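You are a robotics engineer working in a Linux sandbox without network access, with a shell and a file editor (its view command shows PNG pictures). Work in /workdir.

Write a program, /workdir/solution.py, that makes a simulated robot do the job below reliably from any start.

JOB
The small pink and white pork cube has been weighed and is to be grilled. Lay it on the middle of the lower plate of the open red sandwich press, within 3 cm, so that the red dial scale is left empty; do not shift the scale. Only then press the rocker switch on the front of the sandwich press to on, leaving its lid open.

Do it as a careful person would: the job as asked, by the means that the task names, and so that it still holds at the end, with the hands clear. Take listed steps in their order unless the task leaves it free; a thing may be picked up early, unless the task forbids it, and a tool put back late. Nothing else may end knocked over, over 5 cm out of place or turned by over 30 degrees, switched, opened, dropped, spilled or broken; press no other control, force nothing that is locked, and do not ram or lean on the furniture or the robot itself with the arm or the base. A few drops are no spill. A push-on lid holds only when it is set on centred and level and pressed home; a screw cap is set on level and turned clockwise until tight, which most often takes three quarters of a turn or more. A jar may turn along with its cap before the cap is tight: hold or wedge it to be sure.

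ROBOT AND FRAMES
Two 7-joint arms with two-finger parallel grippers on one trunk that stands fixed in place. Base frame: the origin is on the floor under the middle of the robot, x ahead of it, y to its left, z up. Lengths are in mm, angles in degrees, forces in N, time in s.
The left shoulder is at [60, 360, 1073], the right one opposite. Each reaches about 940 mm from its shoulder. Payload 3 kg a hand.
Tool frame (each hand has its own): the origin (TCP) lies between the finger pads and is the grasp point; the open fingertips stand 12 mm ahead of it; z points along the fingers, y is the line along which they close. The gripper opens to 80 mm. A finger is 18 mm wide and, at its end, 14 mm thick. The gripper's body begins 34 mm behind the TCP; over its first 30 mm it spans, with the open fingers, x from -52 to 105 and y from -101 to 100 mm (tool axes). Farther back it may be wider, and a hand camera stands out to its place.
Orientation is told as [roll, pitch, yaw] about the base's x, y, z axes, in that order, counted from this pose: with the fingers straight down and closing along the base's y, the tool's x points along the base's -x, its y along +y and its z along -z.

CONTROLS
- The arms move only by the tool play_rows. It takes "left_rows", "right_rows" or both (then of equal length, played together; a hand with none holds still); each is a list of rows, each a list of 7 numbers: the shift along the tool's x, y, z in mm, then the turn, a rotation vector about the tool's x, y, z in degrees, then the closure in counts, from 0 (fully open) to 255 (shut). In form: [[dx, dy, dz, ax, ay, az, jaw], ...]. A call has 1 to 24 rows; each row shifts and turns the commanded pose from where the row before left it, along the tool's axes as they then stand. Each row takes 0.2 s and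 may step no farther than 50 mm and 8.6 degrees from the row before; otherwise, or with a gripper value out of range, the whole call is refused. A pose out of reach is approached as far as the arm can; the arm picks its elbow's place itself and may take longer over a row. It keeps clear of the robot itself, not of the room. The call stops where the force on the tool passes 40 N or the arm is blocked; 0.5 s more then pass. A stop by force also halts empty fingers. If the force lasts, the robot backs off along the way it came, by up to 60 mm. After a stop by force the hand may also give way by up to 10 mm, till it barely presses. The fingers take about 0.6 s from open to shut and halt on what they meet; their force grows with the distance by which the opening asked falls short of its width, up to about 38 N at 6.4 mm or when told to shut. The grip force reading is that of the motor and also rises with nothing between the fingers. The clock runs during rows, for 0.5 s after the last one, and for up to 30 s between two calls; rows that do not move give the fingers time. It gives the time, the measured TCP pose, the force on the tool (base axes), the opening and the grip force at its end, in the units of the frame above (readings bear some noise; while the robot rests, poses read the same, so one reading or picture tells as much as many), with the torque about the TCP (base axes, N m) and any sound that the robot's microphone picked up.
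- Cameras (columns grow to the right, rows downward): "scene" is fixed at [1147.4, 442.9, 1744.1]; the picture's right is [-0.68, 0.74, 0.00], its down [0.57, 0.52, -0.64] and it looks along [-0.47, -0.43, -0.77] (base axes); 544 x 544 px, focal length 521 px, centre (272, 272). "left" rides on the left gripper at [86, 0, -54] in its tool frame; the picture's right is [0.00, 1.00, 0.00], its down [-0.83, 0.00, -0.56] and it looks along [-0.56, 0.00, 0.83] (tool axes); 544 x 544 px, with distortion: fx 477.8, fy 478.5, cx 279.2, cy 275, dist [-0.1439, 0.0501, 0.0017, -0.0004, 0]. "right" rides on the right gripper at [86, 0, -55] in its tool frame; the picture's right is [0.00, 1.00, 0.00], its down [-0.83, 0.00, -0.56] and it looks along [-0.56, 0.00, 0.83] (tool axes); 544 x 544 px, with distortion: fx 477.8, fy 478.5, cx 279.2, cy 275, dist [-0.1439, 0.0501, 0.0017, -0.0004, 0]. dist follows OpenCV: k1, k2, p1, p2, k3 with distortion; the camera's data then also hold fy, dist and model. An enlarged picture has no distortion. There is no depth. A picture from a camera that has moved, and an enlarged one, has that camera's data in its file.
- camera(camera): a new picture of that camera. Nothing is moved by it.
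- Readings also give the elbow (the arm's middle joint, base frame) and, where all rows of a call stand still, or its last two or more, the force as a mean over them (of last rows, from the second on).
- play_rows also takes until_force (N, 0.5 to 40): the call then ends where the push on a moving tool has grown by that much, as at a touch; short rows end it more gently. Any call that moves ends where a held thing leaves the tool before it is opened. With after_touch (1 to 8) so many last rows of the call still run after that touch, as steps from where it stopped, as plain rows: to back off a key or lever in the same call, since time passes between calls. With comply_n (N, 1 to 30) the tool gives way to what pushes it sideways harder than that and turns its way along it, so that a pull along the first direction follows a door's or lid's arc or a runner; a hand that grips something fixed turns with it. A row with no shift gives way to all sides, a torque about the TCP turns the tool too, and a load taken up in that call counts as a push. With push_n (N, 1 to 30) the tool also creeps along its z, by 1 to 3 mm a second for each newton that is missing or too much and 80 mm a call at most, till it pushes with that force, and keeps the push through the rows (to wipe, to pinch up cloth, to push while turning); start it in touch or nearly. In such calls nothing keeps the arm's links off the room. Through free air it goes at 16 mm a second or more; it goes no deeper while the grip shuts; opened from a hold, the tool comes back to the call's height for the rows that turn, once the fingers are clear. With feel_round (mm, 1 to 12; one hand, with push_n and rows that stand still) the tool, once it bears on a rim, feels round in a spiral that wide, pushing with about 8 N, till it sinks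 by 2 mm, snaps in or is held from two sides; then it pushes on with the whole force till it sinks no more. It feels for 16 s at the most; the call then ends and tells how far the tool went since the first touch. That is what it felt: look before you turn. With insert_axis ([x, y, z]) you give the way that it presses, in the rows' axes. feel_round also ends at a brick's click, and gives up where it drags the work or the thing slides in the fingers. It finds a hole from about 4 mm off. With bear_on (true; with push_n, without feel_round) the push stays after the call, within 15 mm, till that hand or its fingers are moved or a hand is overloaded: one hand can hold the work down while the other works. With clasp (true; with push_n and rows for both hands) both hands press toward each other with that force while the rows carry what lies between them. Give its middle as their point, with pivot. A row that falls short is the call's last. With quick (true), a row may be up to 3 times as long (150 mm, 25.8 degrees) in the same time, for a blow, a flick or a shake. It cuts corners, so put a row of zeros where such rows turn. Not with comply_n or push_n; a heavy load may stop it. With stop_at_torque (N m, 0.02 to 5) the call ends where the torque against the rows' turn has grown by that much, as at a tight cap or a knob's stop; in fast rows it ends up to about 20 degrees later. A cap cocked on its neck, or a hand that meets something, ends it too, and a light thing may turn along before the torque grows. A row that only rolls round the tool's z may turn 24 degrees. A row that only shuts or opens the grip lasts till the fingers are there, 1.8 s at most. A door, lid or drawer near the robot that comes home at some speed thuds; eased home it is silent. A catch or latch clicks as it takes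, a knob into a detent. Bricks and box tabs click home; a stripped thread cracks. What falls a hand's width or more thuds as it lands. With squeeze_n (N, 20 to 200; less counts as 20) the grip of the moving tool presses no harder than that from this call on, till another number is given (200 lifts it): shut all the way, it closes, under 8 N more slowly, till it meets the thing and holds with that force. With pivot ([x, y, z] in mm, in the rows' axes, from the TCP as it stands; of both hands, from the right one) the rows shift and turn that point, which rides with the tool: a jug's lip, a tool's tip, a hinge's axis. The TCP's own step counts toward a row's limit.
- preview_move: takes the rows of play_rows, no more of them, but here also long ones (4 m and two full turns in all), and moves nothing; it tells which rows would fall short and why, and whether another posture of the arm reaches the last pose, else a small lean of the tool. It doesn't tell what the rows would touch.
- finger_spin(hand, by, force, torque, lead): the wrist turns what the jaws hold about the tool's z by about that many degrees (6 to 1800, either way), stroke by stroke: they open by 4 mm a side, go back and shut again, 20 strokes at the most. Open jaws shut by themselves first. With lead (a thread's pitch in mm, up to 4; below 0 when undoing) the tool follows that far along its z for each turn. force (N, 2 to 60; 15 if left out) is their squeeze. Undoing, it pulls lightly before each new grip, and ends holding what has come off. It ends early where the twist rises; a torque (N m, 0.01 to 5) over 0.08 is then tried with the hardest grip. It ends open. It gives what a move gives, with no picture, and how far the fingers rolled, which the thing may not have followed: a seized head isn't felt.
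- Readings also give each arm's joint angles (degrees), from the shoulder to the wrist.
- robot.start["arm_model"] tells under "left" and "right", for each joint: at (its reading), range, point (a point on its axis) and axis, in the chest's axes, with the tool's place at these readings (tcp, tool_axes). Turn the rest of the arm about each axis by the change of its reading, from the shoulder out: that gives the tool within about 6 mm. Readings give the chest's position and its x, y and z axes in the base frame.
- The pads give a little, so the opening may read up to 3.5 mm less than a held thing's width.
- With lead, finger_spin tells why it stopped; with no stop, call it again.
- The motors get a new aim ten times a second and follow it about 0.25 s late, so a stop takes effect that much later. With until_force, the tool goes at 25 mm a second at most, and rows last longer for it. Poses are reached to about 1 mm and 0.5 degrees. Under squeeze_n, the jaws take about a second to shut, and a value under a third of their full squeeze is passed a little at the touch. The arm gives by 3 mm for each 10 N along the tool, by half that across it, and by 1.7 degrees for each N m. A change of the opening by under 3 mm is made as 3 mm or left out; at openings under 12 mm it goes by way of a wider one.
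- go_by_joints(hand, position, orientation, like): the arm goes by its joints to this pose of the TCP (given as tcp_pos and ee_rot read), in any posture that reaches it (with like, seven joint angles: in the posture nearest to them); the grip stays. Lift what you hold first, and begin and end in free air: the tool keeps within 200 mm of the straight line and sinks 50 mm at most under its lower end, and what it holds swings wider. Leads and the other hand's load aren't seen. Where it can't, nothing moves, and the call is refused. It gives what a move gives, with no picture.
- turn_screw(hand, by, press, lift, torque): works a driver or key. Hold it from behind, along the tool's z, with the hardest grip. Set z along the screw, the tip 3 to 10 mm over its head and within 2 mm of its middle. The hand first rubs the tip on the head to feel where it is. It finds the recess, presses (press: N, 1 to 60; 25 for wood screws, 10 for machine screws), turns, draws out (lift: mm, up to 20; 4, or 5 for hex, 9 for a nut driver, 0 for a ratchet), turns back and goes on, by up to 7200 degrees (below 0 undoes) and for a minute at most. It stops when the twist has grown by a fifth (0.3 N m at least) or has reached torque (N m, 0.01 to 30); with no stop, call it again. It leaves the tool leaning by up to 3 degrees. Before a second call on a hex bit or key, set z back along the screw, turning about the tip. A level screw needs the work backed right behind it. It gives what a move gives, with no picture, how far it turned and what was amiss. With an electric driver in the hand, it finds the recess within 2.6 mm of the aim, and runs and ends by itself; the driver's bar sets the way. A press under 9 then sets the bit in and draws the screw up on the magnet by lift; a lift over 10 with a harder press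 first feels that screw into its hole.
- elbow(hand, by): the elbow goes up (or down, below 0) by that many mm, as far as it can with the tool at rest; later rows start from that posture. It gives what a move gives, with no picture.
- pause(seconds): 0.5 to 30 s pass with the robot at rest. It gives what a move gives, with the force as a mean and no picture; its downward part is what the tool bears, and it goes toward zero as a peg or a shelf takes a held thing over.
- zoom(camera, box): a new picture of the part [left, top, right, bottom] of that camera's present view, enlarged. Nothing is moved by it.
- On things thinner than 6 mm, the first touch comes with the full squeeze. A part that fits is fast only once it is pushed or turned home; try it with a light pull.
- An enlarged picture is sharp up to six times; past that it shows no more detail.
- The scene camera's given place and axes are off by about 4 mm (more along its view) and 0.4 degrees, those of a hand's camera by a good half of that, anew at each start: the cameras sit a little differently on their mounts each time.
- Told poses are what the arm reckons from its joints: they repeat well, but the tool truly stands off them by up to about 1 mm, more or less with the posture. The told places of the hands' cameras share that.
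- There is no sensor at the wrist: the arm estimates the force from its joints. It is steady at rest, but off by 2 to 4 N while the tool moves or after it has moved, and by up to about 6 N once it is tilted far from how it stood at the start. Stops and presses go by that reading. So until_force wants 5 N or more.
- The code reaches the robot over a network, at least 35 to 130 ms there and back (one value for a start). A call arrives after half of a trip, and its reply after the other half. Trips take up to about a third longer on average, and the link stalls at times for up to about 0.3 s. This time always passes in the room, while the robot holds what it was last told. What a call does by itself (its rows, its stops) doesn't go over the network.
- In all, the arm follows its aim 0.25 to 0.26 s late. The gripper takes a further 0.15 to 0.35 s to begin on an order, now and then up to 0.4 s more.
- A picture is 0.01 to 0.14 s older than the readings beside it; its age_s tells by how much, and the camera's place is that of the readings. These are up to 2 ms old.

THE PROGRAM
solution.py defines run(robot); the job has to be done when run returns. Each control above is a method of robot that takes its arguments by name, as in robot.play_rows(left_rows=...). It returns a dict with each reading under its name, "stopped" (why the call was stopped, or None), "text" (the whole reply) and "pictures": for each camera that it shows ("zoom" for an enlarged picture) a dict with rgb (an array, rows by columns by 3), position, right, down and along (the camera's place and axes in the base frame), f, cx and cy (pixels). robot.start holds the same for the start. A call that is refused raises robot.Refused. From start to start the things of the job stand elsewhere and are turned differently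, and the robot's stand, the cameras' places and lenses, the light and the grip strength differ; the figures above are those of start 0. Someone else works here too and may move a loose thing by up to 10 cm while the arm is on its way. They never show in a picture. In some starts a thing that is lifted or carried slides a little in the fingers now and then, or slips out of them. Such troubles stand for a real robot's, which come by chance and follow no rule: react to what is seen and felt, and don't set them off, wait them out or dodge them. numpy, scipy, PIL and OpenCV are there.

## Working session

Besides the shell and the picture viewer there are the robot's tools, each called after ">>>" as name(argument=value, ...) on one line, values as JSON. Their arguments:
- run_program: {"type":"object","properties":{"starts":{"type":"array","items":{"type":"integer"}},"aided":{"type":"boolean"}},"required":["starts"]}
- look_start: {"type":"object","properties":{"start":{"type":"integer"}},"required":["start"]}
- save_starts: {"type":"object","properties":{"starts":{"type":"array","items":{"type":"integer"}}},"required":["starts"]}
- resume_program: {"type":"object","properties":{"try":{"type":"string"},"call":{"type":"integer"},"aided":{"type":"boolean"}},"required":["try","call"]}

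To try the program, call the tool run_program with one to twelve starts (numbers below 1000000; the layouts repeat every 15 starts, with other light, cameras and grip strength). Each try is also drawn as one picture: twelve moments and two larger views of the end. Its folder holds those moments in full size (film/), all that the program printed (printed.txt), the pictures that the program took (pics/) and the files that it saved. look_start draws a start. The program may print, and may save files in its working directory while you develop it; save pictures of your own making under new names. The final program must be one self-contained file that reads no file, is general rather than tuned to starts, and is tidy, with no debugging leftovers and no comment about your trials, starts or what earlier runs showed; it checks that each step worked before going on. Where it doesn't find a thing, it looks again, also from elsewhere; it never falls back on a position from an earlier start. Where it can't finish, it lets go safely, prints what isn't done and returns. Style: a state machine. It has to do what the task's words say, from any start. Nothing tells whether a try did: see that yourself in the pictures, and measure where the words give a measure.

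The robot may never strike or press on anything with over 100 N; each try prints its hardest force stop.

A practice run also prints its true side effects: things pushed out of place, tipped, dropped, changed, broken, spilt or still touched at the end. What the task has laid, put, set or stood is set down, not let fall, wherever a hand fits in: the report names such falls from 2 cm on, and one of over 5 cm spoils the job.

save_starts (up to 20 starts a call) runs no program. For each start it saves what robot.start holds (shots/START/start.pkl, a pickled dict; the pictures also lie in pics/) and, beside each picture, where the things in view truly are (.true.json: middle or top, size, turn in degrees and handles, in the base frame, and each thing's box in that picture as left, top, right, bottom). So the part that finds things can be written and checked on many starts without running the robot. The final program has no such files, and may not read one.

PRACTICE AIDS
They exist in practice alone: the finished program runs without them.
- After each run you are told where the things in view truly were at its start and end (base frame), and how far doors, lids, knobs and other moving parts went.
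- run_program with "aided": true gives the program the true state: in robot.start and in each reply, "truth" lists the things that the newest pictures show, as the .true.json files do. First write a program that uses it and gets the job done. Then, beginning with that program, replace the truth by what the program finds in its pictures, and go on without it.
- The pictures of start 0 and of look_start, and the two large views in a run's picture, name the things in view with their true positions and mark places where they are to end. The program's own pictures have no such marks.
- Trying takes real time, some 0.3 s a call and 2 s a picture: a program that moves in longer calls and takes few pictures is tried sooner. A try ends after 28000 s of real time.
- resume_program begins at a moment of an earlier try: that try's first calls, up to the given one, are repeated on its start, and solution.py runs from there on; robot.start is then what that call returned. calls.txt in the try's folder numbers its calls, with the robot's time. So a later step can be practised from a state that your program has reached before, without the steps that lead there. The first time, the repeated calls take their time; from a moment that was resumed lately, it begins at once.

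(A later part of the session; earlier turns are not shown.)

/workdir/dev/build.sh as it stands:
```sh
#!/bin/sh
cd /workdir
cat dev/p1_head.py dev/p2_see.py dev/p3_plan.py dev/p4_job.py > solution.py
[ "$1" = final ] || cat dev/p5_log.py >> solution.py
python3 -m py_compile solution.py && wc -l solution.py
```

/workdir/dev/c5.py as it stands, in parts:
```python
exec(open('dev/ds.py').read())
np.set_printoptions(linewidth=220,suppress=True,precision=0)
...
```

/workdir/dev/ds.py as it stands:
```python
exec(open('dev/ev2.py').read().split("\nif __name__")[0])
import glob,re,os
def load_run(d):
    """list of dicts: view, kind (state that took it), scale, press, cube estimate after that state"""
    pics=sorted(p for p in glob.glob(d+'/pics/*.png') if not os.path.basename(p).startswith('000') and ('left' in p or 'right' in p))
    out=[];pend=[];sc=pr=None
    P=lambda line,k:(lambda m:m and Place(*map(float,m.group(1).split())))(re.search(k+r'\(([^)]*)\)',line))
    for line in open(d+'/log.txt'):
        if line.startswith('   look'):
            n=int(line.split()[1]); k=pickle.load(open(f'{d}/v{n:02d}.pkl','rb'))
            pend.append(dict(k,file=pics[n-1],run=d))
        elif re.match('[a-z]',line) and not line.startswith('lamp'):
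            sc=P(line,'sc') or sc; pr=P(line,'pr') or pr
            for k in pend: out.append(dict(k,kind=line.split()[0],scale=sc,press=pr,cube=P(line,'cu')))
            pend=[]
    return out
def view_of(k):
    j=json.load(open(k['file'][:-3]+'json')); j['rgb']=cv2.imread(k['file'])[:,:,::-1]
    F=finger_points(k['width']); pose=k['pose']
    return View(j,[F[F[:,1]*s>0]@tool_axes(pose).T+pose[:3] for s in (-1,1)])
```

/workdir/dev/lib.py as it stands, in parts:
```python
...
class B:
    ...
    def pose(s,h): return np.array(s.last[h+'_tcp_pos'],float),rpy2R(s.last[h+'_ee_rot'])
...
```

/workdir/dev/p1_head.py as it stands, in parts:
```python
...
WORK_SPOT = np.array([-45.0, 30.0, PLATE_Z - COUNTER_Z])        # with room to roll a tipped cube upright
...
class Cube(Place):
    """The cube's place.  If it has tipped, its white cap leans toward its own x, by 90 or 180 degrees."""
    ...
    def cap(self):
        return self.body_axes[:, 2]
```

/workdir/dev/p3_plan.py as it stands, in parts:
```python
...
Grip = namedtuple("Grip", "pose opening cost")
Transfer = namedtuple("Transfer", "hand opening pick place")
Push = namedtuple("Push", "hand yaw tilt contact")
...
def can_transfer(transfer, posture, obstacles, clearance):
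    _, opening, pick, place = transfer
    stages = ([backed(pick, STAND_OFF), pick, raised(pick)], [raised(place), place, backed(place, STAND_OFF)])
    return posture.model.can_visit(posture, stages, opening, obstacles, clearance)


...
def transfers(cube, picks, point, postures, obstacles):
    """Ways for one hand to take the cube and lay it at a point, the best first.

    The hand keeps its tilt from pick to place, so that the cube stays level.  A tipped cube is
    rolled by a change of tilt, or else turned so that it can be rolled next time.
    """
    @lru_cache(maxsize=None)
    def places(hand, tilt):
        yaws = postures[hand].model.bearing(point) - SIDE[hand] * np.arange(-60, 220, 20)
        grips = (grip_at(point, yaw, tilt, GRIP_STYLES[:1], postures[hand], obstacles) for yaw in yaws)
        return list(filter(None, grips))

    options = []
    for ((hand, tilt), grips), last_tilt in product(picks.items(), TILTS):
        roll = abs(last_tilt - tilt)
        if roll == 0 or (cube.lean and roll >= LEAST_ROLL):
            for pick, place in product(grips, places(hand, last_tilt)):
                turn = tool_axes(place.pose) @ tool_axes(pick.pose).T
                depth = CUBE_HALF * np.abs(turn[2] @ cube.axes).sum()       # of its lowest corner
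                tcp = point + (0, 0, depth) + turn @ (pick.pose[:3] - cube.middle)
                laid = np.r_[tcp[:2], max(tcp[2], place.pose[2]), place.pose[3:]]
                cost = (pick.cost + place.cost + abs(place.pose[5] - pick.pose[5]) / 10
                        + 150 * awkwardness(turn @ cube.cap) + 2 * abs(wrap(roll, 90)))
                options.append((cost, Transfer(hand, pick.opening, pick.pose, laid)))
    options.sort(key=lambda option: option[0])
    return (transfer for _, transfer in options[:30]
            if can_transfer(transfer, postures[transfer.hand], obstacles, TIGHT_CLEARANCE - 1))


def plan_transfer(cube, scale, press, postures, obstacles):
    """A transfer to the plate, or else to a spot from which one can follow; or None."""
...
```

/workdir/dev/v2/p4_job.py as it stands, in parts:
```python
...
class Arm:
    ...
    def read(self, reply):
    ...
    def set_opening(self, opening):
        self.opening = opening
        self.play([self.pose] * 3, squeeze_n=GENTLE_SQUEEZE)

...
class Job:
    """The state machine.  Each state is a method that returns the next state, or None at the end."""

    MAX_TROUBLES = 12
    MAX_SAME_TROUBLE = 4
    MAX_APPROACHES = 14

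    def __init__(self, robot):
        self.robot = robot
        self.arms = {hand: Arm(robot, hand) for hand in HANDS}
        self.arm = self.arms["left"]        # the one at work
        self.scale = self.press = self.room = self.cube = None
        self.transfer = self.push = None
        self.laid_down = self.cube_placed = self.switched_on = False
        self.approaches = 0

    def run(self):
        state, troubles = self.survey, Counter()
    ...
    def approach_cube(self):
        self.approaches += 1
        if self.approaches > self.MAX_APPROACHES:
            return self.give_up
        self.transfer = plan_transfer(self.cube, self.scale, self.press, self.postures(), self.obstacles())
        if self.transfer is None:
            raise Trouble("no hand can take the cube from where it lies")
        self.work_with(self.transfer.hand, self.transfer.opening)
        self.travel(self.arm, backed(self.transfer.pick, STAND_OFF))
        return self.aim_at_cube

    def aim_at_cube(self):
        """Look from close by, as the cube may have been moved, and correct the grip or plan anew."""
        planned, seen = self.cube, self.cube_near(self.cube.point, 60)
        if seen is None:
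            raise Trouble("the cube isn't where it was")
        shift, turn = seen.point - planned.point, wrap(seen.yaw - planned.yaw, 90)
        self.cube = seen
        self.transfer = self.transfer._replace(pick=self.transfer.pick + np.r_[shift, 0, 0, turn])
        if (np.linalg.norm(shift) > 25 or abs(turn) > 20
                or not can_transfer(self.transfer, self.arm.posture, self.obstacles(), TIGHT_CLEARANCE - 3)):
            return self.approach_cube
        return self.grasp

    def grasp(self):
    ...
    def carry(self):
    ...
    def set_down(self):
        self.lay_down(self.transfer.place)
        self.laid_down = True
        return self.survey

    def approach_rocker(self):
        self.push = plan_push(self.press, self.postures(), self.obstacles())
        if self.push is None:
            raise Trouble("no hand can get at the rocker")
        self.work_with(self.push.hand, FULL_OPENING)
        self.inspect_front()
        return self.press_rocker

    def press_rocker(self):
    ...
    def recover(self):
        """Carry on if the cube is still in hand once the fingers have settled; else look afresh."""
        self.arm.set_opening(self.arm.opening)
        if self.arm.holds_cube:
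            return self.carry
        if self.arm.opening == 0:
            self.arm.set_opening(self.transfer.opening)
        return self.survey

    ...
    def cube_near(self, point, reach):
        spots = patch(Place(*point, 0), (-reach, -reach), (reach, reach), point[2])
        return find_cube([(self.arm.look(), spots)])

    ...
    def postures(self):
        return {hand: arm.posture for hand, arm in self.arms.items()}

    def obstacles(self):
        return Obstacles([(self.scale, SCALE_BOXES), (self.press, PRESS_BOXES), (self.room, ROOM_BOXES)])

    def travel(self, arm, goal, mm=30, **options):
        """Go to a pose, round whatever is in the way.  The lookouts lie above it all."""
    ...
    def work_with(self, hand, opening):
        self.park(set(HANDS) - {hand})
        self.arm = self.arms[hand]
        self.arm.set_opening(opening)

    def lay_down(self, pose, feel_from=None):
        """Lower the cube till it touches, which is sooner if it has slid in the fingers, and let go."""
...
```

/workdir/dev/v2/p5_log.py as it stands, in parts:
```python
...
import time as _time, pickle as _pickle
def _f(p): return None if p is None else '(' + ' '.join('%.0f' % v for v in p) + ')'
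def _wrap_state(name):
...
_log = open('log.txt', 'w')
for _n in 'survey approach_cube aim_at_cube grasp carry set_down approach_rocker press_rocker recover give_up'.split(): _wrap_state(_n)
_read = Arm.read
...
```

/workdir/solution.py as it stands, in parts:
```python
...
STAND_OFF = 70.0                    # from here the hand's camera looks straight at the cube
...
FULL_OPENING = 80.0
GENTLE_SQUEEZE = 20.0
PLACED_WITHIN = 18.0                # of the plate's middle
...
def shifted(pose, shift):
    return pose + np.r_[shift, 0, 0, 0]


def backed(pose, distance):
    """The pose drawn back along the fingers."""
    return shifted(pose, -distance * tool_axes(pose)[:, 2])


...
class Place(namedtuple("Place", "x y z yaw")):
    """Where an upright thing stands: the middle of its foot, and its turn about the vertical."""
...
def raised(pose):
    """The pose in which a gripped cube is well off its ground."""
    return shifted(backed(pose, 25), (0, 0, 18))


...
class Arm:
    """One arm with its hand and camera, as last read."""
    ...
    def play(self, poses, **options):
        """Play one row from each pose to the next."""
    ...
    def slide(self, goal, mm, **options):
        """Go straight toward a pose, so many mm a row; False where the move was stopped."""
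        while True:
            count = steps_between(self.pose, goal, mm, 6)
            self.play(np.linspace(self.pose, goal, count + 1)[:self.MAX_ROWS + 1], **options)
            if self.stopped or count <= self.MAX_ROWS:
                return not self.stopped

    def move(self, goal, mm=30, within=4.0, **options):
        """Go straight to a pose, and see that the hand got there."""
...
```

```bash
cd /workdir; python3 - <<'EOF'
p='dev/p4_job.py'; s=open(p).read()
def rep(a,b):
    global s
    assert s.count(a)==1,(s.count(a),a)
    s=s.replace(a,b)
rep('''    MAX_APPROACHES = 14
''','''    MAX_APPROACHES = 24
    MAX_TIPPED_LAYS = 5     # after these, a tipped cube is taken as it lies
''')
rep('''        self.approaches = 0

''','''        self.approaches = self.tipped_lays = 0

''')
rep('''        self.transfer = plan_transfer(self.cube, self.scale, self.press, self.postures(), self.obstacles())
        if self.transfer is None:
''','''        cube = self.cube if self.tipped_lays < self.MAX_TIPPED_LAYS else replace(self.cube, lean=0)
        self.transfer = plan_transfer(cube, self.scale, self.press, self.postures(), self.obstacles())
        if self.transfer is None:
''')
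rep('''        if (np.linalg.norm(shift) > 25 or abs(turn) > 20
''','''        if (np.linalg.norm(shift) > 25 or abs(turn) > 20 or seen.cap @ planned.cap < 0.7
''')
rep('''        self.lay_down(self.transfer.place)
        self.laid_down = True
        return self.survey
''','''        self.lay_down(self.transfer.place)
        seen = self.cube_near(self.transfer.spot, 30)
        tipped = seen is not None and seen.lean > 0
        self.laid_down = not tipped or self.tipped_lays >= self.MAX_TIPPED_LAYS
        self.tipped_lays += tipped
        return self.survey

    def put_back(self):
        self.travel(self.arm, shifted(self.transfer.pick, (0, 0, 18)), mm=8)
        self.lay_down(self.transfer.pick)
        return self.survey
''')
rep('''        """Carry on if the cube is still in hand once the fingers have settled; else look afresh."""
        self.arm.set_opening(self.arm.opening)
        if self.arm.holds_cube:
            return self.carry
''','''        """Let the fingers settle.  A cube still in hand goes on, or back if it is hardly lifted."""
        self.arm.set_opening(self.arm.opening)
        if self.arm.holds_cube:
            hardly_lifted = np.linalg.norm((self.arm.pose - self.transfer.pick)[:3]) < 50
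            return self.put_back if hardly_lifted else self.carry
''')
open(p,'w').write(s)
p='dev/p3_plan.py'; s=open(p).read()
rep('"hand opening pick place")','"hand opening pick place spot")')
rep('''    _, opening, pick, place = transfer
''','''    _, opening, pick, place, _ = transfer
''')
rep("Transfer(hand, pick.opening, pick.pose, laid)","Transfer(hand, pick.opening, pick.pose, laid, point)")
open(p,'w').write(s)
p='dev/p5_log.py'; s=open(p).read()
rep("def _f(p): return None if p is None else '(' + ' '.join('%.0f' % v for v in p) + ')'","def _f(p): return None if p is None else '(' + ' '.join('%.0f' % v for v in (vars(p).values() if isinstance(p, Place) else p)) + ')'")
rep("carry set_down","carry set_down put_back")
open(p,'w').write(s)
p='dev/ds.py'; s=open(p).read()
rep("Place(*map(float,m.group(1).split()))","Cube(*map(float,m.group(1).split()))")
open(p,'w').write(s)
EOF
cat > dev/p6_tip.py <<'EOF'


# DEV TEST: after the first lay-down on the middle, roll the cube over on purpose and let the job right it
_survey = Job.survey
_tips = [0]
def survey(self):
    nxt = _survey(self)
    seed = int(abs(self.robot.start['left_tcp_pos'][0]) * 10)
    if self.cube_placed and _tips[0] == 0:
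        _tips[0] = 1
        rng = np.random.default_rng(seed)
        want = rng.choice(['side', 'side', 'side', 'down'])
        angle = rng.uniform(0, 2 * np.pi)
        print('TEST tipping', want, round(np.degrees(angle)))
        global awkwardness, WORK_SPOT
        keep, spot = awkwardness, WORK_SPOT
        for step in range(2):
            if want == 'side' or step == 0:
                awkwardness = lambda cap: 9 if round(cap[2]) else (1 - cap[0] * np.cos(angle) - cap[1] * np.sin(angle) if want == 'side' else 1 - cap[0])
            else:
                awkwardness = lambda cap: {1: 9, 0: 5, -1: 0}[round(cap[2])]
            cube = replace(self.cube, lean=self.cube.lean or 1e-6)
            self.transfer = plan_transfer(cube, self.scale, self.press, self.postures(), self.obstacles())
            self.work_with(self.transfer.hand, self.transfer.opening)
            self.travel(self.arm, backed(self.transfer.pick, STAND_OFF))
            self.aim_at_cube(); self.grasp(); self.carry(); self.set_down(); nxt = _survey(self)
            print('TEST now', _f(self.cube))
        awkwardness = keep; self.tipped_lays = 0
    return nxt
Job.survey = survey
EOF
sh dev/build.sh; cat dev/p6_tip.py >> solution.py; python3 -m py_compile solution.py
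```

```text
1115 solution.py
```

>>> run_program(starts=[0,2,4,5], aided=true)

```text
start 0: the program ran to its end; ended at 390 s after 162 calls; force stops 0; side effects: none; picture: runs/011_start0/film.png
truly, at the start (base frame, mm): pork cube middle [844.0, -229.0, 1093.0], turned -36.0 degrees; second sandwich press plate top [889.0, 140.0, 938.0], turned -90.0 degrees; sandwich press switch middle [769.0, 30.0, 908.0], turned to -7.0 degrees (shut -7.0, open 7.0); dial scale middle [846.0, -231.0, 962.0], turned 54.0 degrees; scale pan middle [844.0, -229.0, 1080.0], slid to 0.2 (shut -3.0, open 24.0); calculator middle [710.0, -420.0, 890.0], turned -80.0 degrees; right cake case door middle [838.0, 520.0, 1060.0], slid to 0.0 (shut 0.0, open 240.0)
truly, at the end (base frame, mm): pork cube middle [884.0, 143.0, 950.0], turned 76.0 degrees; second sandwich press plate top [889.0, 140.0, 938.0], turned -90.0 degrees; sandwich press switch middle [769.0, 30.0, 907.0], turned to 7.0 degrees (shut -7.0, open 7.0); dial scale middle [846.0, -231.0, 962.0], turned 54.0 degrees
truly, parts that move: sandwich press switch turns from -7 (shut) to 7 (open) degrees: -7 at the start, -7 to 7 on the way, 7 at the end; scale pan slides from -3 (shut) to 24 (open) mm: 0.2 at the start, 0 to 0.2 on the way, 0 at the end; right cake case door slides from 0 (shut) to 240 (open) mm: 0 at the start, 0 to 0 on the way, 0 at the end; radio volume knob turns from 0 (shut) to 270 (open) degrees: 0 at the start, 0 to 0 on the way, 0 at the end; radio tuning knob turns from 0 (shut) to 270 (open) degrees: 0 at the start, 0 to 0 on the way, 0 at the end; sandwich press plate turns from 0 (shut) to 100 (open) degrees: 100 at the start, 100 to 100 on the way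, 100 at the end; battery drawer slides from 0 (shut) to 370 (open) mm: 0 at the start, 0 to 0 on the way, 0 at the end; game drawer slides from 0 (shut) to 370 (open) mm: 0 at the start, 0 to 0 on the way, 0 at the end
TEST tipping side 42
TEST now (839 180 938 128 90)
TEST now (841 179 938 37 90)
Done: the cube lies on the middle of the plate and the press is on.

start 2: the program ran to its end; ended at 238 s after 116 calls; force stops 0; side effects: none; picture: runs/011_start2/film.png
truly, at the start (base frame, mm): pork cube middle [701.0, -183.0, 1093.0], turned -170.0 degrees; second sandwich press plate top [839.0, 190.0, 938.0], turned -90.0 degrees; sandwich press switch middle [719.0, 80.0, 908.0], turned to -7.0 degrees (shut -7.0, open 7.0); dial scale middle [698.0, -184.0, 962.0], turned -80.0 degrees; scale pan middle [701.0, -183.0, 1080.0], slid to 0.2 (shut -3.0, open 24.0); right cake case door middle [788.0, 570.0, 1060.0], slid to 0.0 (shut 0.0, open 240.0)
truly, at the end (base frame, mm): pork cube middle [837.0, 192.0, 950.0], turned -122.0 degrees; second sandwich press plate top [839.0, 190.0, 938.0], turned -90.0 degrees; sandwich press switch middle [719.0, 80.0, 907.0], turned to 7.0 degrees (shut -7.0, open 7.0); dial scale middle [698.0, -184.0, 962.0], turned -80.0 degrees; scale pan middle [701.0, -183.0, 1081.0], slid to 0.0 (shut -3.0, open 24.0)
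truly, parts that move: sandwich press switch turns from -7 (shut) to 7 (open) degrees: -7 at the start, -7 to 7 on the way, 7 at the end; scale pan slides from -3 (shut) to 24 (open) mm: 0.2 at the start, 0 to 0.2 on the way, 0 at the end; right cake case door slides from 0 (shut) to 240 (open) mm: 0 at the start, 0 to 0 on the way, 0 at the end; radio volume knob turns from 0 (shut) to 270 (open) degrees: 0 at the start, 0 to 0 on the way, 0 at the end; radio tuning knob turns from 0 (shut) to 270 (open) degrees: 0 at the start, 0 to 0 on the way, 0 at the end; battery drawer slides from 0 (shut) to 370 (open) mm: 0 at the start, 0 to 0 on the way, 0 at the end; sandwich press plate turns from 0 (shut) to 100 (open) degrees: 100 at the start, 100 to 100 on the way, 100 at the end; game drawer slides from 0 (shut) to 370 (open) mm: 0 at the start, 0 to 0 on the way, 0 at the end
TEST tipping side 143
TEST now (796 222 938 153 90)
TEST now (796 221 938 151 90)
Done: the cube lies on the middle of the plate and the press is on.

start 4: the program ran to its end; ended at 282 s after 130 calls; force stops 0; side effects: none; picture: runs/011_start4/film.png
truly, at the start (base frame, mm): pork cube middle [826.0, -110.0, 1093.0], turned -106.0 degrees; second sandwich press plate top [889.0, 190.0, 938.0], turned -90.0 degrees; sandwich press switch middle [769.0, 80.0, 908.0], turned to -7.0 degrees (shut -7.0, open 7.0); dial scale middle [825.0, -113.0, 962.0], turned -16.0 degrees; scale pan middle [826.0, -110.0, 1080.0], slid to 0.2 (shut -3.0, open 24.0); right cake case door middle [838.0, 570.0, 1060.0], slid to 0.0 (shut 0.0, open 240.0)
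truly, at the end (base frame, mm): pork cube middle [887.0, 190.0, 950.0], turned 168.0 degrees; second sandwich press plate top [889.0, 190.0, 938.0], turned -90.0 degrees; sandwich press switch middle [769.0, 80.0, 907.0], turned to 7.0 degrees (shut -7.0, open 7.0); dial scale middle [823.0, -108.0, 962.0], turned -13.0 degrees
truly, parts that move: sandwich press switch turns from -7 (shut) to 7 (open) degrees: -7 at the start, -7 to 7 on the way, 7 at the end; scale pan slides from -3 (shut) to 24 (open) mm: 0.2 at the start, 0 to 0.8 on the way, 0 at the end; right cake case door slides from 0 (shut) to 240 (open) mm: 0 at the start, 0 to 0 on the way, 0 at the end; sandwich press plate turns from 0 (shut) to 100 (open) degrees: 100 at the start, 100 to 100 on the way, 100 at the end; radio volume knob turns from 0 (shut) to 270 (open) degrees: 0 at the start, 0 to 0 on the way, 0 at the end; radio tuning knob turns from 0 (shut) to 270 (open) degrees: 0 at the start, 0 to 0 on the way, 0 at the end; battery drawer slides from 0 (shut) to 370 (open) mm: 0 at the start, 0 to 0 on the way, 0 at the end; game drawer slides from 0 (shut) to 370 (open) mm: 0 at the start, 0 to 0 on the way, 0 at the end
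Trouble in 'carry': the left arm was stopped: stopped in row 6 (left hand): the held thing left the tool; the commanded pose is now the measured one.
Trouble in 'set_down': the left arm was stopped: stopped in row 6 (left hand): the held thing left the tool; the commanded pose is now the measured one.
TEST tipping side 51
Trouble in 'survey': the left arm was stopped: stopped in row 12 (left hand): the held thing left the tool; the commanded pose is now the measured one.
Trouble in 'grasp': the left arm was stopped: stopped in row 6 (left hand): the held thing left the tool; the commanded pose is now the measured one.
Done: the cube lies on the middle of the plate and the press is on.

start 5: the program ran to its end; ended at 257 s after 114 calls; force stops 0; side effects: none; picture: runs/011_start5/film.png
truly, at the start (base frame, mm): pork cube middle [657.0, -267.0, 1093.0], turned -44.0 degrees; second sandwich press plate top [839.0, 90.0, 938.0], turned -90.0 degrees; sandwich press switch middle [719.0, -20.0, 908.0], turned to -7.0 degrees (shut -7.0, open 7.0); dial scale middle [659.0, -269.0, 962.0], turned 47.0 degrees; scale pan middle [657.0, -267.0, 1080.0], slid to 0.2 (shut -3.0, open 24.0); calculator middle [660.0, -470.0, 890.0], turned -80.0 degrees
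truly, at the end (base frame, mm): pork cube middle [839.0, 89.0, 950.0], turned -19.0 degrees; second sandwich press plate top [839.0, 90.0, 938.0], turned -90.0 degrees; sandwich press switch middle [719.0, -20.0, 907.0], turned to 7.0 degrees (shut -7.0, open 7.0); dial scale middle [659.0, -269.0, 962.0], turned 46.0 degrees; scale pan middle [657.0, -267.0, 1081.0], slid to -0.0 (shut -3.0, open 24.0)
truly, parts that move: sandwich press switch turns from -7 (shut) to 7 (open) degrees: -7 at the start, -7 to 7 on the way, 7 at the end; scale pan slides from -3 (shut) to 24 (open) mm: 0.2 at the start, -0 to 0.4 on the way, -0 at the end; radio volume knob turns from 0 (shut) to 270 (open) degrees: 0 at the start, 0 to 0 on the way, 0 at the end; radio tuning knob turns from 0 (shut) to 270 (open) degrees: 0 at the start, 0 to 0 on the way, 0 at the end; battery drawer slides from 0 (shut) to 370 (open) mm: 0 at the start, 0 to 0 on the way, 0 at the end; sandwich press plate turns from 0 (shut) to 100 (open) degrees: 100 at the start, 100 to 100 on the way, 100 at the end; game drawer slides from 0 (shut) to 370 (open) mm: 0 at the start, 0 to 0 on the way, 0 at the end; right cake case door slides from 0 (shut) to 240 (open) mm: 0 at the start, 0 to 0 on the way, 0 at the end
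TEST tipping down 103
TEST now (789 116 938 241 90)
TEST now (790 125 938 231 90)
Done: the cube lies on the middle of the plate and the press is on.
```

```bash
cd /workdir; cut -c1-175 runs/011_start4/log.txt | grep -v '      cube' | sed -e 's/stopped in row/ROW/' -e 's/ q=\[[^]]*\]//' | head -120
```

```text
   t=0.0 l [538.1, 295.4, 1241.0, 0.0, -0.1, 0.0] w=80.1 F=[0.0, 0.0, 0.0]  
   t=0.0 r [466.8, -132.3, 1311.9, 0.0, 0.0, -0.1] w=80.1 F=[0.0, 0.0, 0.0]  
   t=2.0 l [390.1, 290.7, 1259.7, 0.1, -18.2, -33.2] w=80.1 F=[-0.7, -1.1, -0.4]  
   t=4.3 r [389.9, -330.5, 1259.9, 0.0, -18.0, 15.0] w=80.1 F=[-0.4, 0.0, 0.5]  
   look 1 left
   look 2 right
survey sc(825 -107 880 -15) pr(885 191 880 0) cu(814 -102 1081 72 0)
   t=14.5 l [389.9, 290.3, 1259.8, 0.1, -18.1, -33.1] w=56.1 F=[-0.2, -0.4, 0.5]  
   t=20.1 l [695.3, -12.6, 1175.9, -0.2, 28.4, -165.0] w=56.1 F=[-1.5, -1.7, 0.5]  
   t=22.0 l [772.3, -86.9, 1153.4, 0.3, 39.9, -197.4] w=56.1 F=[-0.1, -3.0, -0.7]  
approach_cube ('left', '(814 -102 1101 0 40 -198)', '(885 191 958 0 40 -192)')
   look 3 left
aim_at_cube cu(829 -111 1081 74 0)
   t=24.3 l [772.5, -86.9, 1153.6, 0.4, 39.9, -197.2] w=56.1 F=[-1.4, -3.6, -1.7]  
   t=25.3 l [778.0, -97.2, 1148.1, 0.0, 48.0, -196.4] w=56.1 F=[-1.3, -0.3, 1.5]  
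approach_cube ('left', '(829 -111 1101 0 48 -196)', '(885 191 958 0 48 -192)')
   look 4 left
aim_at_cube cu(829 -111 1081 74 0)
   t=26.7 l [800.0, -101.9, 1128.9, 0.2, 47.8, -195.7] w=56.1 F=[-0.9, -1.3, -0.3]  
   t=29.6 l [830.2, -110.4, 1100.2, -0.2, 48.2, -196.5] w=56.1 F=[-2.1, -2.9, -0.8]  
   look 5 left
   t=33.6 l [830.3, -110.2, 1100.6, -0.2, 48.2, -196.5] w=26.4 F=[-2.0, -2.9, -0.7]  
   t=35.2 l [811.3, -106.5, 1134.9, 0.5, 48.0, -195.5] w=26.4 F=[-0.6, -2.5, -0.9]  
grasp w=26.4
   t=37.1 l [830.4, -0.7, 1141.3, 0.0, 48.1, -194.4] w=11.2 F=[-1.5, -0.6, -1.7] ROW 6 (left hand): the held thing left the tool; 
carry w=11.2
   t=38.0 l [830.6, -0.6, 1141.4, 0.0, 48.1, -194.4] w=0.0 F=[-2.5, -2.6, 0.0]  
   t=39.6 l [830.6, -0.6, 1141.5, 0.0, 48.1, -194.4] w=56.1 F=[-2.5, -2.4, 0.1]  
recover w=56.1
   t=45.1 l [477.8, 231.3, 1235.5, 0.2, -4.8, -65.3] w=56.1 F=[0.2, -0.4, -0.8]  
   t=47.1 l [390.5, 290.4, 1260.0, 0.0, -17.9, -33.0] w=56.1 F=[0.7, 1.1, 0.2]  
   look 6 left
   look 7 right
survey sc(825 -107 880 345) pr(885 191 880 -0) cu(832 -38 1081 -12 0)
   t=54.7 l [390.7, 290.3, 1260.2, 0.0, -17.9, -33.1] w=56.1 F=[0.9, -0.4, 0.1]  
   t=60.3 l [719.0, 26.3, 1172.6, 0.0, 29.9, -164.2] w=56.1 F=[-0.1, -0.2, 1.0]  
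   t=61.9 l [788.8, -29.2, 1155.4, -0.1, 40.2, -191.6] w=56.1 F=[-1.0, -2.5, -0.1]  
approach_cube ('left', '(832 -38 1101 0 40 -192)', '(885 191 958 0 40 -192)')
   look 8 left
aim_at_cube cu(830 -42 1081 74 0)
   t=62.9 l [786.3, -29.8, 1154.8, 0.2, 40.0, -196.3] w=56.1 F=[-0.6, -1.0, -0.7]  
   t=64.2 l [804.9, -34.3, 1132.7, 0.0, 39.8, -195.8] w=56.1 F=[-0.8, -2.5, -1.7]  
   t=67.0 l [829.6, -43.1, 1100.6, 0.0, 39.9, -196.3] w=56.1 F=[-0.4, -2.2, -1.3]  
   look 9 left
   t=72.9 l [831.2, -40.5, 1100.5, -0.4, 39.8, -196.5] w=29.0 F=[0.1, 3.0, -0.9]  
   t=75.2 l [813.3, -39.3, 1137.9, 0.4, 40.0, -196.3] w=26.4 F=[0.3, -2.7, -2.2]  
grasp w=26.4
   t=77.5 l [846.5, 100.1, 1148.7, 0.1, 40.1, -193.3] w=26.4 F=[-0.6, -1.8, 0.5]  
   t=80.0 l [869.9, 195.0, 995.9, -0.1, 40.1, -192.0] w=26.4 F=[-2.7, -2.8, -0.1]  
carry w=26.4
   t=82.4 l [885.3, 190.3, 977.6, 0.0, 40.2, -191.4] w=5.7 F=[-0.7, -2.5, -0.3] ROW 6 (left hand): the held thing left the tool; th
set_down w=5.7
   t=83.3 l [885.2, 190.3, 977.8, 0.0, 40.2, -191.4] w=0.0 F=[-0.1, -2.4, 0.3]  
   t=84.9 l [885.2, 190.2, 977.7, 0.0, 40.2, -191.4] w=56.1 F=[-1.5, -2.9, -1.4]  
recover w=56.1
   t=90.3 l [476.1, 273.3, 1210.0, -0.2, -8.0, -60.2] w=56.1 F=[-0.9, 1.2, -1.7]  
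   t=92.0 l [388.9, 290.4, 1260.9, 0.0, -18.2, -33.0] w=56.1 F=[-1.8, -1.0, -0.2]  
   look 10 left
   look 11 right
survey sc(822 -102 880 -11) pr(884 191 880 -0) cu(871 198 938 70 0)
   t=98.5 l [389.3, 290.3, 1260.7, 0.0, -18.1, -33.1] w=56.1 F=[-3.1, -1.7, 0.3]  
   t=101.2 l [633.3, 248.4, 1143.7, -0.1, -19.7, -20.5] w=56.1 F=[-1.3, -0.9, 1.0]  
   t=103.6 l [849.7, 206.9, 1024.2, 0.2, -20.2, -20.1] w=56.1 F=[-0.6, 0.8, 0.1]  
approach_cube ('left', '(871 198 957 0 -20 -20)', '(884 191 957 0 -20 -12)')
   look 12 left
aim_at_cube cu(876 198 938 -11 0)
   t=104.8 l [852.9, 202.8, 1023.5, 0.0, -20.3, -11.4] w=56.1 F=[0.3, -2.0, -1.2]  
   t=106.0 l [861.6, 201.1, 996.7, 0.3, -19.9, -11.6] w=56.1 F=[-2.4, -0.3, 1.3]  
   t=108.7 l [876.4, 198.1, 957.4, -0.1, -19.6, -11.5] w=56.1 F=[-0.4, -1.5, 0.0]  
   look 13 left
   t=111.9 l [876.4, 197.9, 957.5, -0.3, -19.9, -11.4] w=26.4 F=[-1.7, -0.9, 0.9]  
   t=113.7 l [868.4, 199.2, 999.2, 0.1, -20.3, -11.6] w=26.4 F=[0.5, -0.7, 0.0]  
grasp w=26.4
   t=114.4 l [875.8, 192.6, 998.9, 0.0, -19.6, -11.5] w=26.4 F=[-0.4, -2.0, -0.2]  
carry w=26.4
   t=116.2 l [884.0, 190.8, 974.9, 0.1, -20.2, -11.6] w=26.4 F=[-1.4, -0.8, 0.6]  
   t=120.6 l [884.8, 191.7, 957.2, -0.3, -19.9, -11.4] w=26.4 F=[-1.5, -0.1, 1.8]  
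   t=122.0 l [884.8, 191.7, 957.3, -0.3, -19.9, -11.4] w=55.4 F=[-1.5, 0.1, 1.5]  
   t=123.9 l [861.6, 196.2, 1022.1, -0.3, -19.9, -11.4] w=55.4 F=[0.2, 0.3, 0.5]  
   look 14 left
set_down w=55.4
   t=128.6 l [389.5, 290.8, 1260.1, 0.2, -18.0, -33.3] w=55.4 F=[-2.4, -1.3, 1.5]  
   look 15 left
   look 16 right
survey sc(821 -103 880 -12) pr(885 191 880 -0) cu(881 192 938 -8 0)
   t=152.0 l [389.6, 290.8, 1260.1, 0.2, -17.9, -33.2] w=55.4 F=[-3.2, -1.4, 0.6]  
   t=157.7 l [753.9, 214.9, 1048.9, 0.1, 36.7, -161.6] w=55.4 F=[-0.4, -1.2, -0.4]  
   t=159.2 l [828.4, 198.5, 1005.4, 0.2, 47.8, -188.7] w=55.4 F=[1.1, -1.6, 1.2]  
   look 17 left
aim_at_cube cu(889 191 938 -12 0)
   t=161.5 l [838.3, 201.9, 1003.5, -0.5, 48.0, -191.7] w=55.4 F=[-1.9, -2.5, 0.1]  
   t=162.6 l [859.3, 197.6, 986.5, 0.6, 48.1, -191.4] w=55.4 F=[-4.0, -1.9, 0.2]  
   t=165.4 l [888.6, 191.1, 958.1, -0.1, 48.3, -191.9] w=55.4 F=[0.0, -1.2, 0.3]  
   look 18 left
   t=169.0 l [888.6, 190.9, 957.7, -0.1, 48.3, -191.9] w=26.4 F=[-0.8, -0.7, 0.3]  
   t=170.6 l [871.5, 195.3, 992.7, 0.1, 47.7, -191.7] w=26.4 F=[0.3, -2.3, -1.6]  
grasp w=26.4
   t=175.0 l [684.1, 232.2, 1096.2, 0.2, 48.0, -191.4] w=0.0 F=[-2.6, -0.1, -1.5] ROW 12 (left hand): the held thing left the too
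carry w=0.0
   t=176.0 l [684.2, 231.8, 1096.1, 0.2, 48.0, -191.4] w=0.0 F=[-1.1, -0.1, -0.7]  
   t=177.6 l [684.2, 231.8, 1096.1, 0.2, 48.0, -191.4] w=56.1 F=[-1.2, 0.0, -0.8]  
recover w=56.1
   t=183.0 l [440.8, 280.6, 1231.4, 0.0, -6.7, -60.3] w=56.1 F=[0.1, -0.5, 2.2]  
   t=184.7 l [389.3, 289.6, 1260.5, 0.1, -18.1, -33.0] w=56.1 F=[-1.0, -2.7, 0.1]  
   look 19 left
   look 20 right
survey sc(822 -103 880 -12) pr(885 191 880 0) cu(670 240 880 74 0)
   t=191.9 l [389.6, 289.5, 1260.4, 0.1, -18.0, -33.1] w=56.1 F=[-1.3, -2.4, -0.3]  
   t=195.4 l [647.0, 246.7, 964.5, 0.1, -20.1, -15.8] w=56.1 F=[-0.5, -2.6, 0.0]  
approach_cube ('left', '(670 240 899 0 -20 -16)', '(885 191 957 0 -20 -12)')
   look 21 left
aim_at_cube cu(672 239 880 75 0)
   t=197.0 l [657.9, 242.4, 939.2, 0.1, -20.1, -15.8] w=56.1 F=[-2.1, -0.4, 0.9]  
   t=199.8 l [672.3, 240.2, 898.3, -0.3, -19.8, -15.1] w=56.1 F=[-2.0, -1.0, -0.1]  
   look 22 left
   t=202.8 l [672.2, 240.2, 898.6, -0.3, -19.7, -15.1] w=24.4 F=[-1.8, -1.2, 0.1]  
   t=204.7 l [663.9, 241.9, 941.0, 0.0, -20.0, -15.6] w=18.7 F=[-0.6, -2.6, -0.7] ROW 6 (left hand): the held thing left the tool;
grasp w=18.7
   t=205.7 l [663.9, 241.8, 941.1, 0.0, -20.0, -15.6] w=0.0 F=[-0.7, -2.8, -0.3]  
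   t=207.3 l [663.9, 241.8, 941.1, 0.0, -20.0, -15.6] w=55.7 F=[-0.7, -2.4, -0.3]  
```

View /workdir/runs/011_start4/film.png

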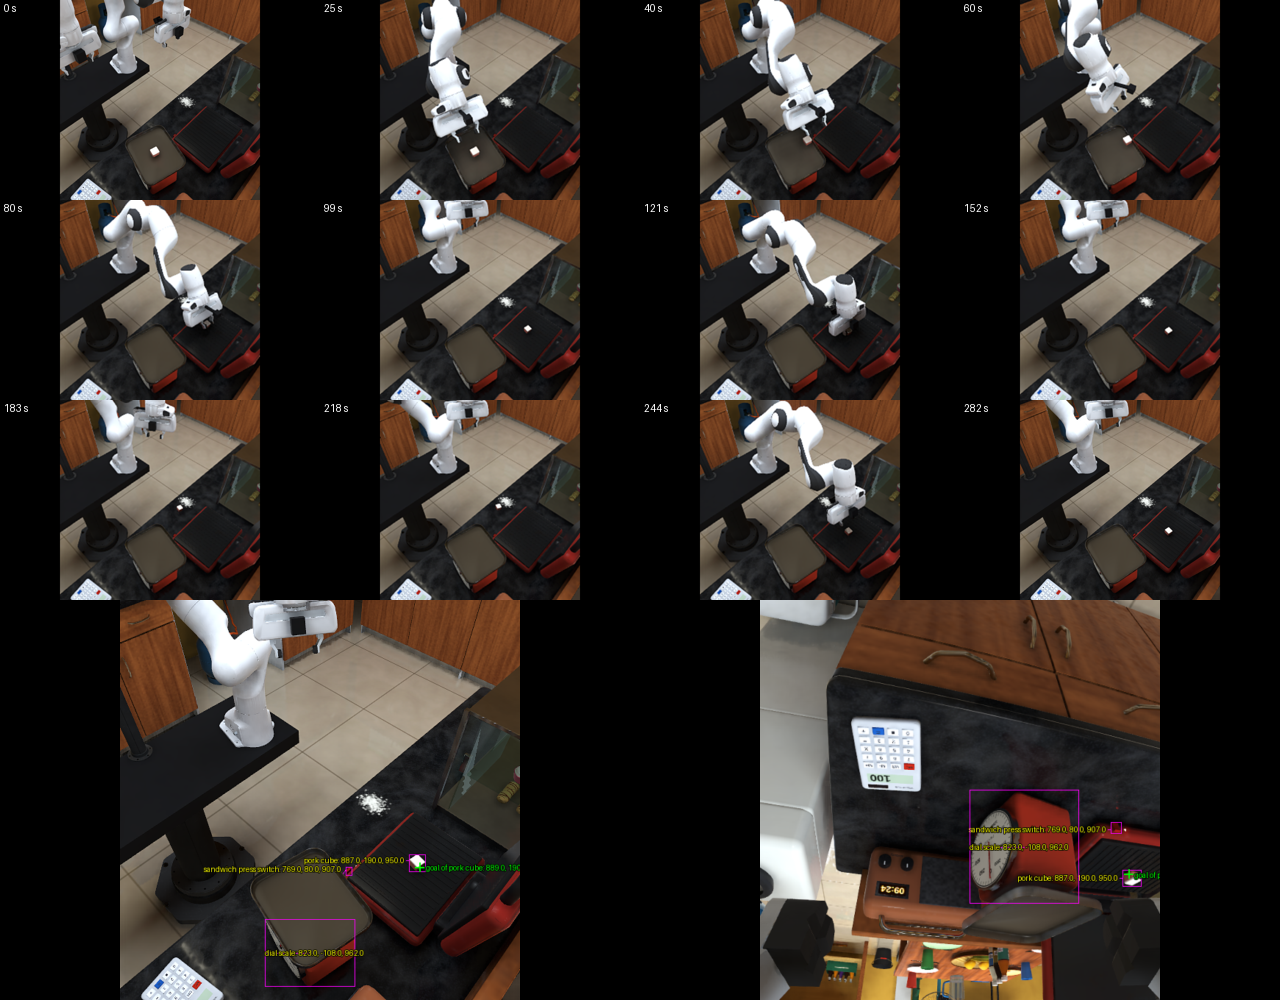

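```bash
cd /workdir; cat > dev/c6.py <<'EOF'
import glob,re,sys,numpy as np
for d in sorted(sum((glob.glob('runs/'+a) for a in sys.argv[1:]),[])):
    L=open(d+'/log.txt').read().splitlines(); out=[]; held=False
    T=[(float(re.search(r't=(\S+)',x).group(1)),eval(re.search(r'\[.*?\]',x).group(0)),float(re.search(r'w=(\S+)',x).group(1)),x) for x in L if x.startswith('   t=') and ' l [' in x]+[]
    for hand in 'lr':
      T=[(float(re.search(r't=(\S+)',x).group(1)),eval(re.search(r'\[.*?\]',x).group(0)),float(re.search(r'w=(\S+)',x).group(1)),x) for x in L if x.startswith('   t=') and f' {hand} [' in x]
      held=False
      for i,(t,p,w,x) in enumerate(T):
        if not held and 20<w<36 and 'left the' not in x and T[i-1][2]>36: held=True; t0,w0,p0=t,w,p; path=0
        elif held:
            path+=np.linalg.norm(np.subtract(p[:3],T[i-1][1][:3]))
            if 'left the' in x: out.append(f'SLIP@{t-t0:.0f}s/{path:.0f}mm'); held=False
            elif w>36:
                q=T[i-1]; z0=min((880,938,1081),key=lambda z:abs(p0[2]-z-20)); z1=min((880,938,1081),key=lambda z:abs(q[1][2]-z-20))
                out.append(f'ok {t-t0:.0f}s dz{(q[1][2]-z1)-(p0[2]-z0):.0f} dw{q[2]-w0:.1f}'); held=False
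    print(d[5:],' | '.join(out))
EOF
python3 dev/c6.py '009_*' '01*'
```

```text
009_start105 SLIP@4s/154mm | ok 10s dz0 dw0.0 | ok 16s dz0 dw0.0
009_start106 ok 17s dz0 dw0.0
009_start107 ok 18s dz1 dw0.0
009_start108 ok 12s dz0 dw0.0 | ok 15s dz12 dw-0.5
009_start109 ok 14s dz0 dw-0.3
009_start110 ok 17s dz0 dw0.0
009_start111 ok 16s dz0 dw0.0
009_start112 ok 12s dz0 dw0.0 | ok 17s dz1 dw0.0
010_start113 ok 12s dz-0 dw0.0 | ok 17s dz1 dw0.0
010_start114 ok 18s dz1 dw0.0
010_start115 ok 15s dz1 dw0.0
010_start116 ok 18s dz0 dw0.0
010_start117 ok 14s dz1 dw0.0
010_start118 
010_start119 ok 15s dz1 dw0.0
010_start120 ok 12s dz2 dw-0.4 | ok 16s dz15 dw-1.4
010_start121 SLIP@8s/471mm | ok 13s dz3 dw-0.4
010_start122 SLIP@6s/319mm | ok 13s dz18 dw-0.7
010_start123 SLIP@1s/19mm | ok 13s dz0 dw0.0
010_start124 ok 15s dz2 dw0.0
011_start0 ok 12s dz-0 dw0.0 | ok 17s dz0 dw0.0 | ok 23s dz-0 dw0.0 | ok 15s dz0 dw0.0 | ok 17s dz-0 dw0.0 | ok 12s dz0 dw0.0 | ok 15s dz0 dw0.0
011_start2 ok 17s dz9 dw-0.4 | ok 18s dz-1 dw0.0 | ok 10s dz-0 dw0.0 | ok 14s dz-1 dw0.0 | ok 11s dz4 dw-0.2
011_start4 SLIP@4s/147mm | SLIP@10s/391mm | ok 10s dz-0 dw0.0 | SLIP@6s/256mm | SLIP@2s/43mm | ok 13s dz0 dw0.0
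011_start5 ok 18s dz1 dw0.0 | ok 16s dz-1 dw0.0 | ok 11s dz0 dw0.0 | ok 16s dz-1 dw0.0 | ok 11s dz0 dw0.0
```

```bash
cd /workdir; head -22 runs/011_start4/calls.txt | cut -c1-150
sh dev/build.sh final >/dev/null; cat >> solution.py <<'EOF'


def run(robot):
    """Grip test: close with the full squeeze, then lift and lower over the pan several times."""
    arm = Arm(robot, "left")
    pick = arm.pose.copy()
    for n in range(8):
        arm.opening = 0
        arm.play([arm.pose] * 3, squeeze_n=200)
        w = [arm.width]
        for goal in (raised(pick), shifted(raised(pick), (-30, 0, 0)), shifted(raised(pick), (20, 0, 0)), raised(pick), shifted(pick, (0, 0, 18))):
            ok = arm.slide(goal, 5); w.append(arm.width)
            if not ok: break
        if not ok:
            print(n, w, arm.stopped); return
        arm.slide(shifted(pick, (0, 0, -1)), mm=1, until_force=6)
        print(n, w, 'dz', round(arm.pose[2] - pick[2], 1))
        arm.set_opening(56); arm.move(pick, mm=4, within=1.5)
EOF
```

```text
1 2.0 s play_rows
2 4.3 s play_rows
3 4.4 s camera
4 4.5 s camera
5 14.5 s play_rows
6 20.1 s play_rows
7 22.0 s play_rows
8 22.1 s camera
9 24.3 s play_rows
10 25.3 s play_rows
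11 25.4 s camera
12 26.7 s play_rows
13 29.6 s play_rows
14 29.7 s camera
15 33.6 s play_rows
16 35.2 s play_rows
17 37.1 s play_rows
18 38.0 s play_rows
19 39.6 s play_rows
20 45.1 s play_rows
21 47.1 s play_rows
22 47.1 s camera
```

```bash
cd /workdir; sh dev/build.sh; sed -i 's/^GENTLE_SQUEEZE = 20.0/GENTLE_SQUEEZE = 200.0/' solution.py; grep -n '^GENTLE' solution.py
```

```text
1115 solution.py
50:GENTLE_SQUEEZE = 200.0
```

>>> run_program(starts=[4,121,122], aided=true)

```text
start 4: the program ran to its end; ended at 86 s after 46 calls; force stops 0; side effects: none; picture: runs/012_start4/film.png
truly, at the start (base frame, mm): pork cube middle [826.0, -110.0, 1093.0], turned -106.0 degrees; second sandwich press plate top [889.0, 190.0, 938.0], turned -90.0 degrees; sandwich press switch middle [769.0, 80.0, 908.0], turned to -7.0 degrees (shut -7.0, open 7.0); dial scale middle [825.0, -113.0, 962.0], turned -16.0 degrees; scale pan middle [826.0, -110.0, 1080.0], slid to 0.2 (shut -3.0, open 24.0); right cake case door middle [838.0, 570.0, 1060.0], slid to 0.0 (shut 0.0, open 240.0)
truly, at the end (base frame, mm): pork cube middle [883.0, 191.0, 950.0], turned -102.0 degrees; second sandwich press plate top [889.0, 190.0, 938.0], turned -90.0 degrees; sandwich press switch middle [769.0, 80.0, 907.0], turned to 7.0 degrees (shut -7.0, open 7.0); dial scale middle [825.0, -113.0, 962.0], turned -16.0 degrees
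truly, parts that move: sandwich press switch turns from -7 (shut) to 7 (open) degrees: -7 at the start, -7 to 7 on the way, 7 at the end; scale pan slides from -3 (shut) to 24 (open) mm: 0.2 at the start, 0 to 0.2 on the way, 0 at the end; right cake case door slides from 0 (shut) to 240 (open) mm: 0 at the start, 0 to 0 on the way, 0 at the end; sandwich press plate turns from 0 (shut) to 100 (open) degrees: 100 at the start, 100 to 100 on the way, 100 at the end; radio volume knob turns from 0 (shut) to 270 (open) degrees: 0 at the start, 0 to 0 on the way, 0 at the end; radio tuning knob turns from 0 (shut) to 270 (open) degrees: 0 at the start, 0 to 0 on the way, 0 at the end; battery drawer slides from 0 (shut) to 370 (open) mm: 0 at the start, 0 to 0 on the way, 0 at the end; game drawer slides from 0 (shut) to 370 (open) mm: 0 at the start, 0 to 0 on the way, 0 at the end
Done: the cube lies on the middle of the plate and the press is on.

start 121: the program ran to its end; ended at 79 s after 43 calls; force stops 0; side effects: pork cube broken; picture: runs/012_start121/film.png
truly, at the start (base frame, mm): pork cube middle [692.0, -161.0, 1093.0], turned -21.0 degrees; second sandwich press plate top [889.0, 140.0, 938.0], turned -90.0 degrees; sandwich press switch middle [769.0, 30.0, 908.0], turned to -7.0 degrees (shut -7.0, open 7.0); dial scale middle [694.0, -162.0, 962.0], turned 69.0 degrees; scale pan middle [692.0, -161.0, 1080.0], slid to 0.2 (shut -3.0, open 24.0); right cake case door middle [838.0, 520.0, 1060.0], slid to 0.0 (shut 0.0, open 240.0)
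truly, at the end (base frame, mm): pork cube middle [886.0, 139.0, 950.0], turned -15.0 degrees; second sandwich press plate top [889.0, 140.0, 938.0], turned -90.0 degrees; sandwich press switch middle [769.0, 29.0, 907.0], turned to 7.0 degrees (shut -7.0, open 7.0); dial scale middle [694.0, -162.0, 962.0], turned 69.0 degrees; scale pan middle [692.0, -161.0, 1081.0], slid to 0.0 (shut -3.0, open 24.0)
truly, parts that move: sandwich press switch turns from -7 (shut) to 7 (open) degrees: -7 at the start, -7 to 7 on the way, 7 at the end; scale pan slides from -3 (shut) to 24 (open) mm: 0.2 at the start, 0 to 0.3 on the way, 0 at the end; right cake case door slides from 0 (shut) to 240 (open) mm: 0 at the start, 0 to 0 on the way, 0 at the end; radio volume knob turns from 0 (shut) to 270 (open) degrees: 0 at the start, 0 to 0 on the way, 0 at the end; radio tuning knob turns from 0 (shut) to 270 (open) degrees: 0 at the start, 0 to 0 on the way, 0 at the end; battery drawer slides from 0 (shut) to 370 (open) mm: 0 at the start, 0 to 0 on the way, 0 at the end; game drawer slides from 0 (shut) to 370 (open) mm: 0 at the start, 0 to 0 on the way, 0 at the end; sandwich press plate turns from 0 (shut) to 100 (open) degrees: 100 at the start, 100 to 100 on the way, 100 at the end
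Done: the cube lies on the middle of the plate and the press is on.

start 122: the program ran to its end; ended at 87 s after 41 calls; force stops 0; side effects: pork cube broken; picture: runs/012_start122/film.png
truly, at the start (base frame, mm): pork cube middle [701.0, -183.0, 1093.0], turned -170.0 degrees; second sandwich press plate top [839.0, 190.0, 938.0], turned -90.0 degrees; sandwich press switch middle [719.0, 80.0, 908.0], turned to -7.0 degrees (shut -7.0, open 7.0); dial scale middle [699.0, -183.0, 962.0], turned -80.0 degrees; scale pan middle [701.0, -183.0, 1080.0], slid to 0.2 (shut -3.0, open 24.0); calculator middle [660.0, -370.0, 890.0], turned -80.0 degrees; right cake case door middle [788.0, 570.0, 1060.0], slid to 0.0 (shut 0.0, open 240.0)
truly, at the end (base frame, mm): pork cube middle [845.0, 193.0, 950.0], turned -172.0 degrees; second sandwich press plate top [839.0, 190.0, 938.0], turned -90.0 degrees; sandwich press switch middle [719.0, 80.0, 907.0], turned to 7.0 degrees (shut -7.0, open 7.0); dial scale middle [699.0, -183.0, 962.0], turned -80.0 degrees; scale pan middle [701.0, -183.0, 1081.0], slid to 0.0 (shut -3.0, open 24.0)
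truly, parts that move: sandwich press switch turns from -7 (shut) to 7 (open) degrees: -7 at the start, -7 to 7 on the way, 7 at the end; scale pan slides from -3 (shut) to 24 (open) mm: 0.2 at the start, 0 to 0.2 on the way, 0 at the end; right cake case door slides from 0 (shut) to 240 (open) mm: 0 at the start, 0 to 0 on the way, 0 at the end; radio volume knob turns from 0 (shut) to 270 (open) degrees: 0 at the start, 0 to 0 on the way, 0 at the end; radio tuning knob turns from 0 (shut) to 270 (open) degrees: 0 at the start, 0 to 0 on the way, 0 at the end; battery drawer slides from 0 (shut) to 370 (open) mm: 0 at the start, 0 to 0 on the way, 0 at the end; sandwich press plate turns from 0 (shut) to 100 (open) degrees: 100 at the start, 100 to 100 on the way, 100 at the end; game drawer slides from 0 (shut) to 370 (open) mm: 0 at the start, 0 to 0 on the way, 0 at the end
Done: the cube lies on the middle of the plate and the press is on.
```

```bash
cd /workdir; python3 dev/c6.py '012*'
```

```text
012_start121 ok 17s dz6 dw-0.9
012_start122 ok 18s dz1 dw0.0
012_start4 ok 14s dz10 dw-0.8
```

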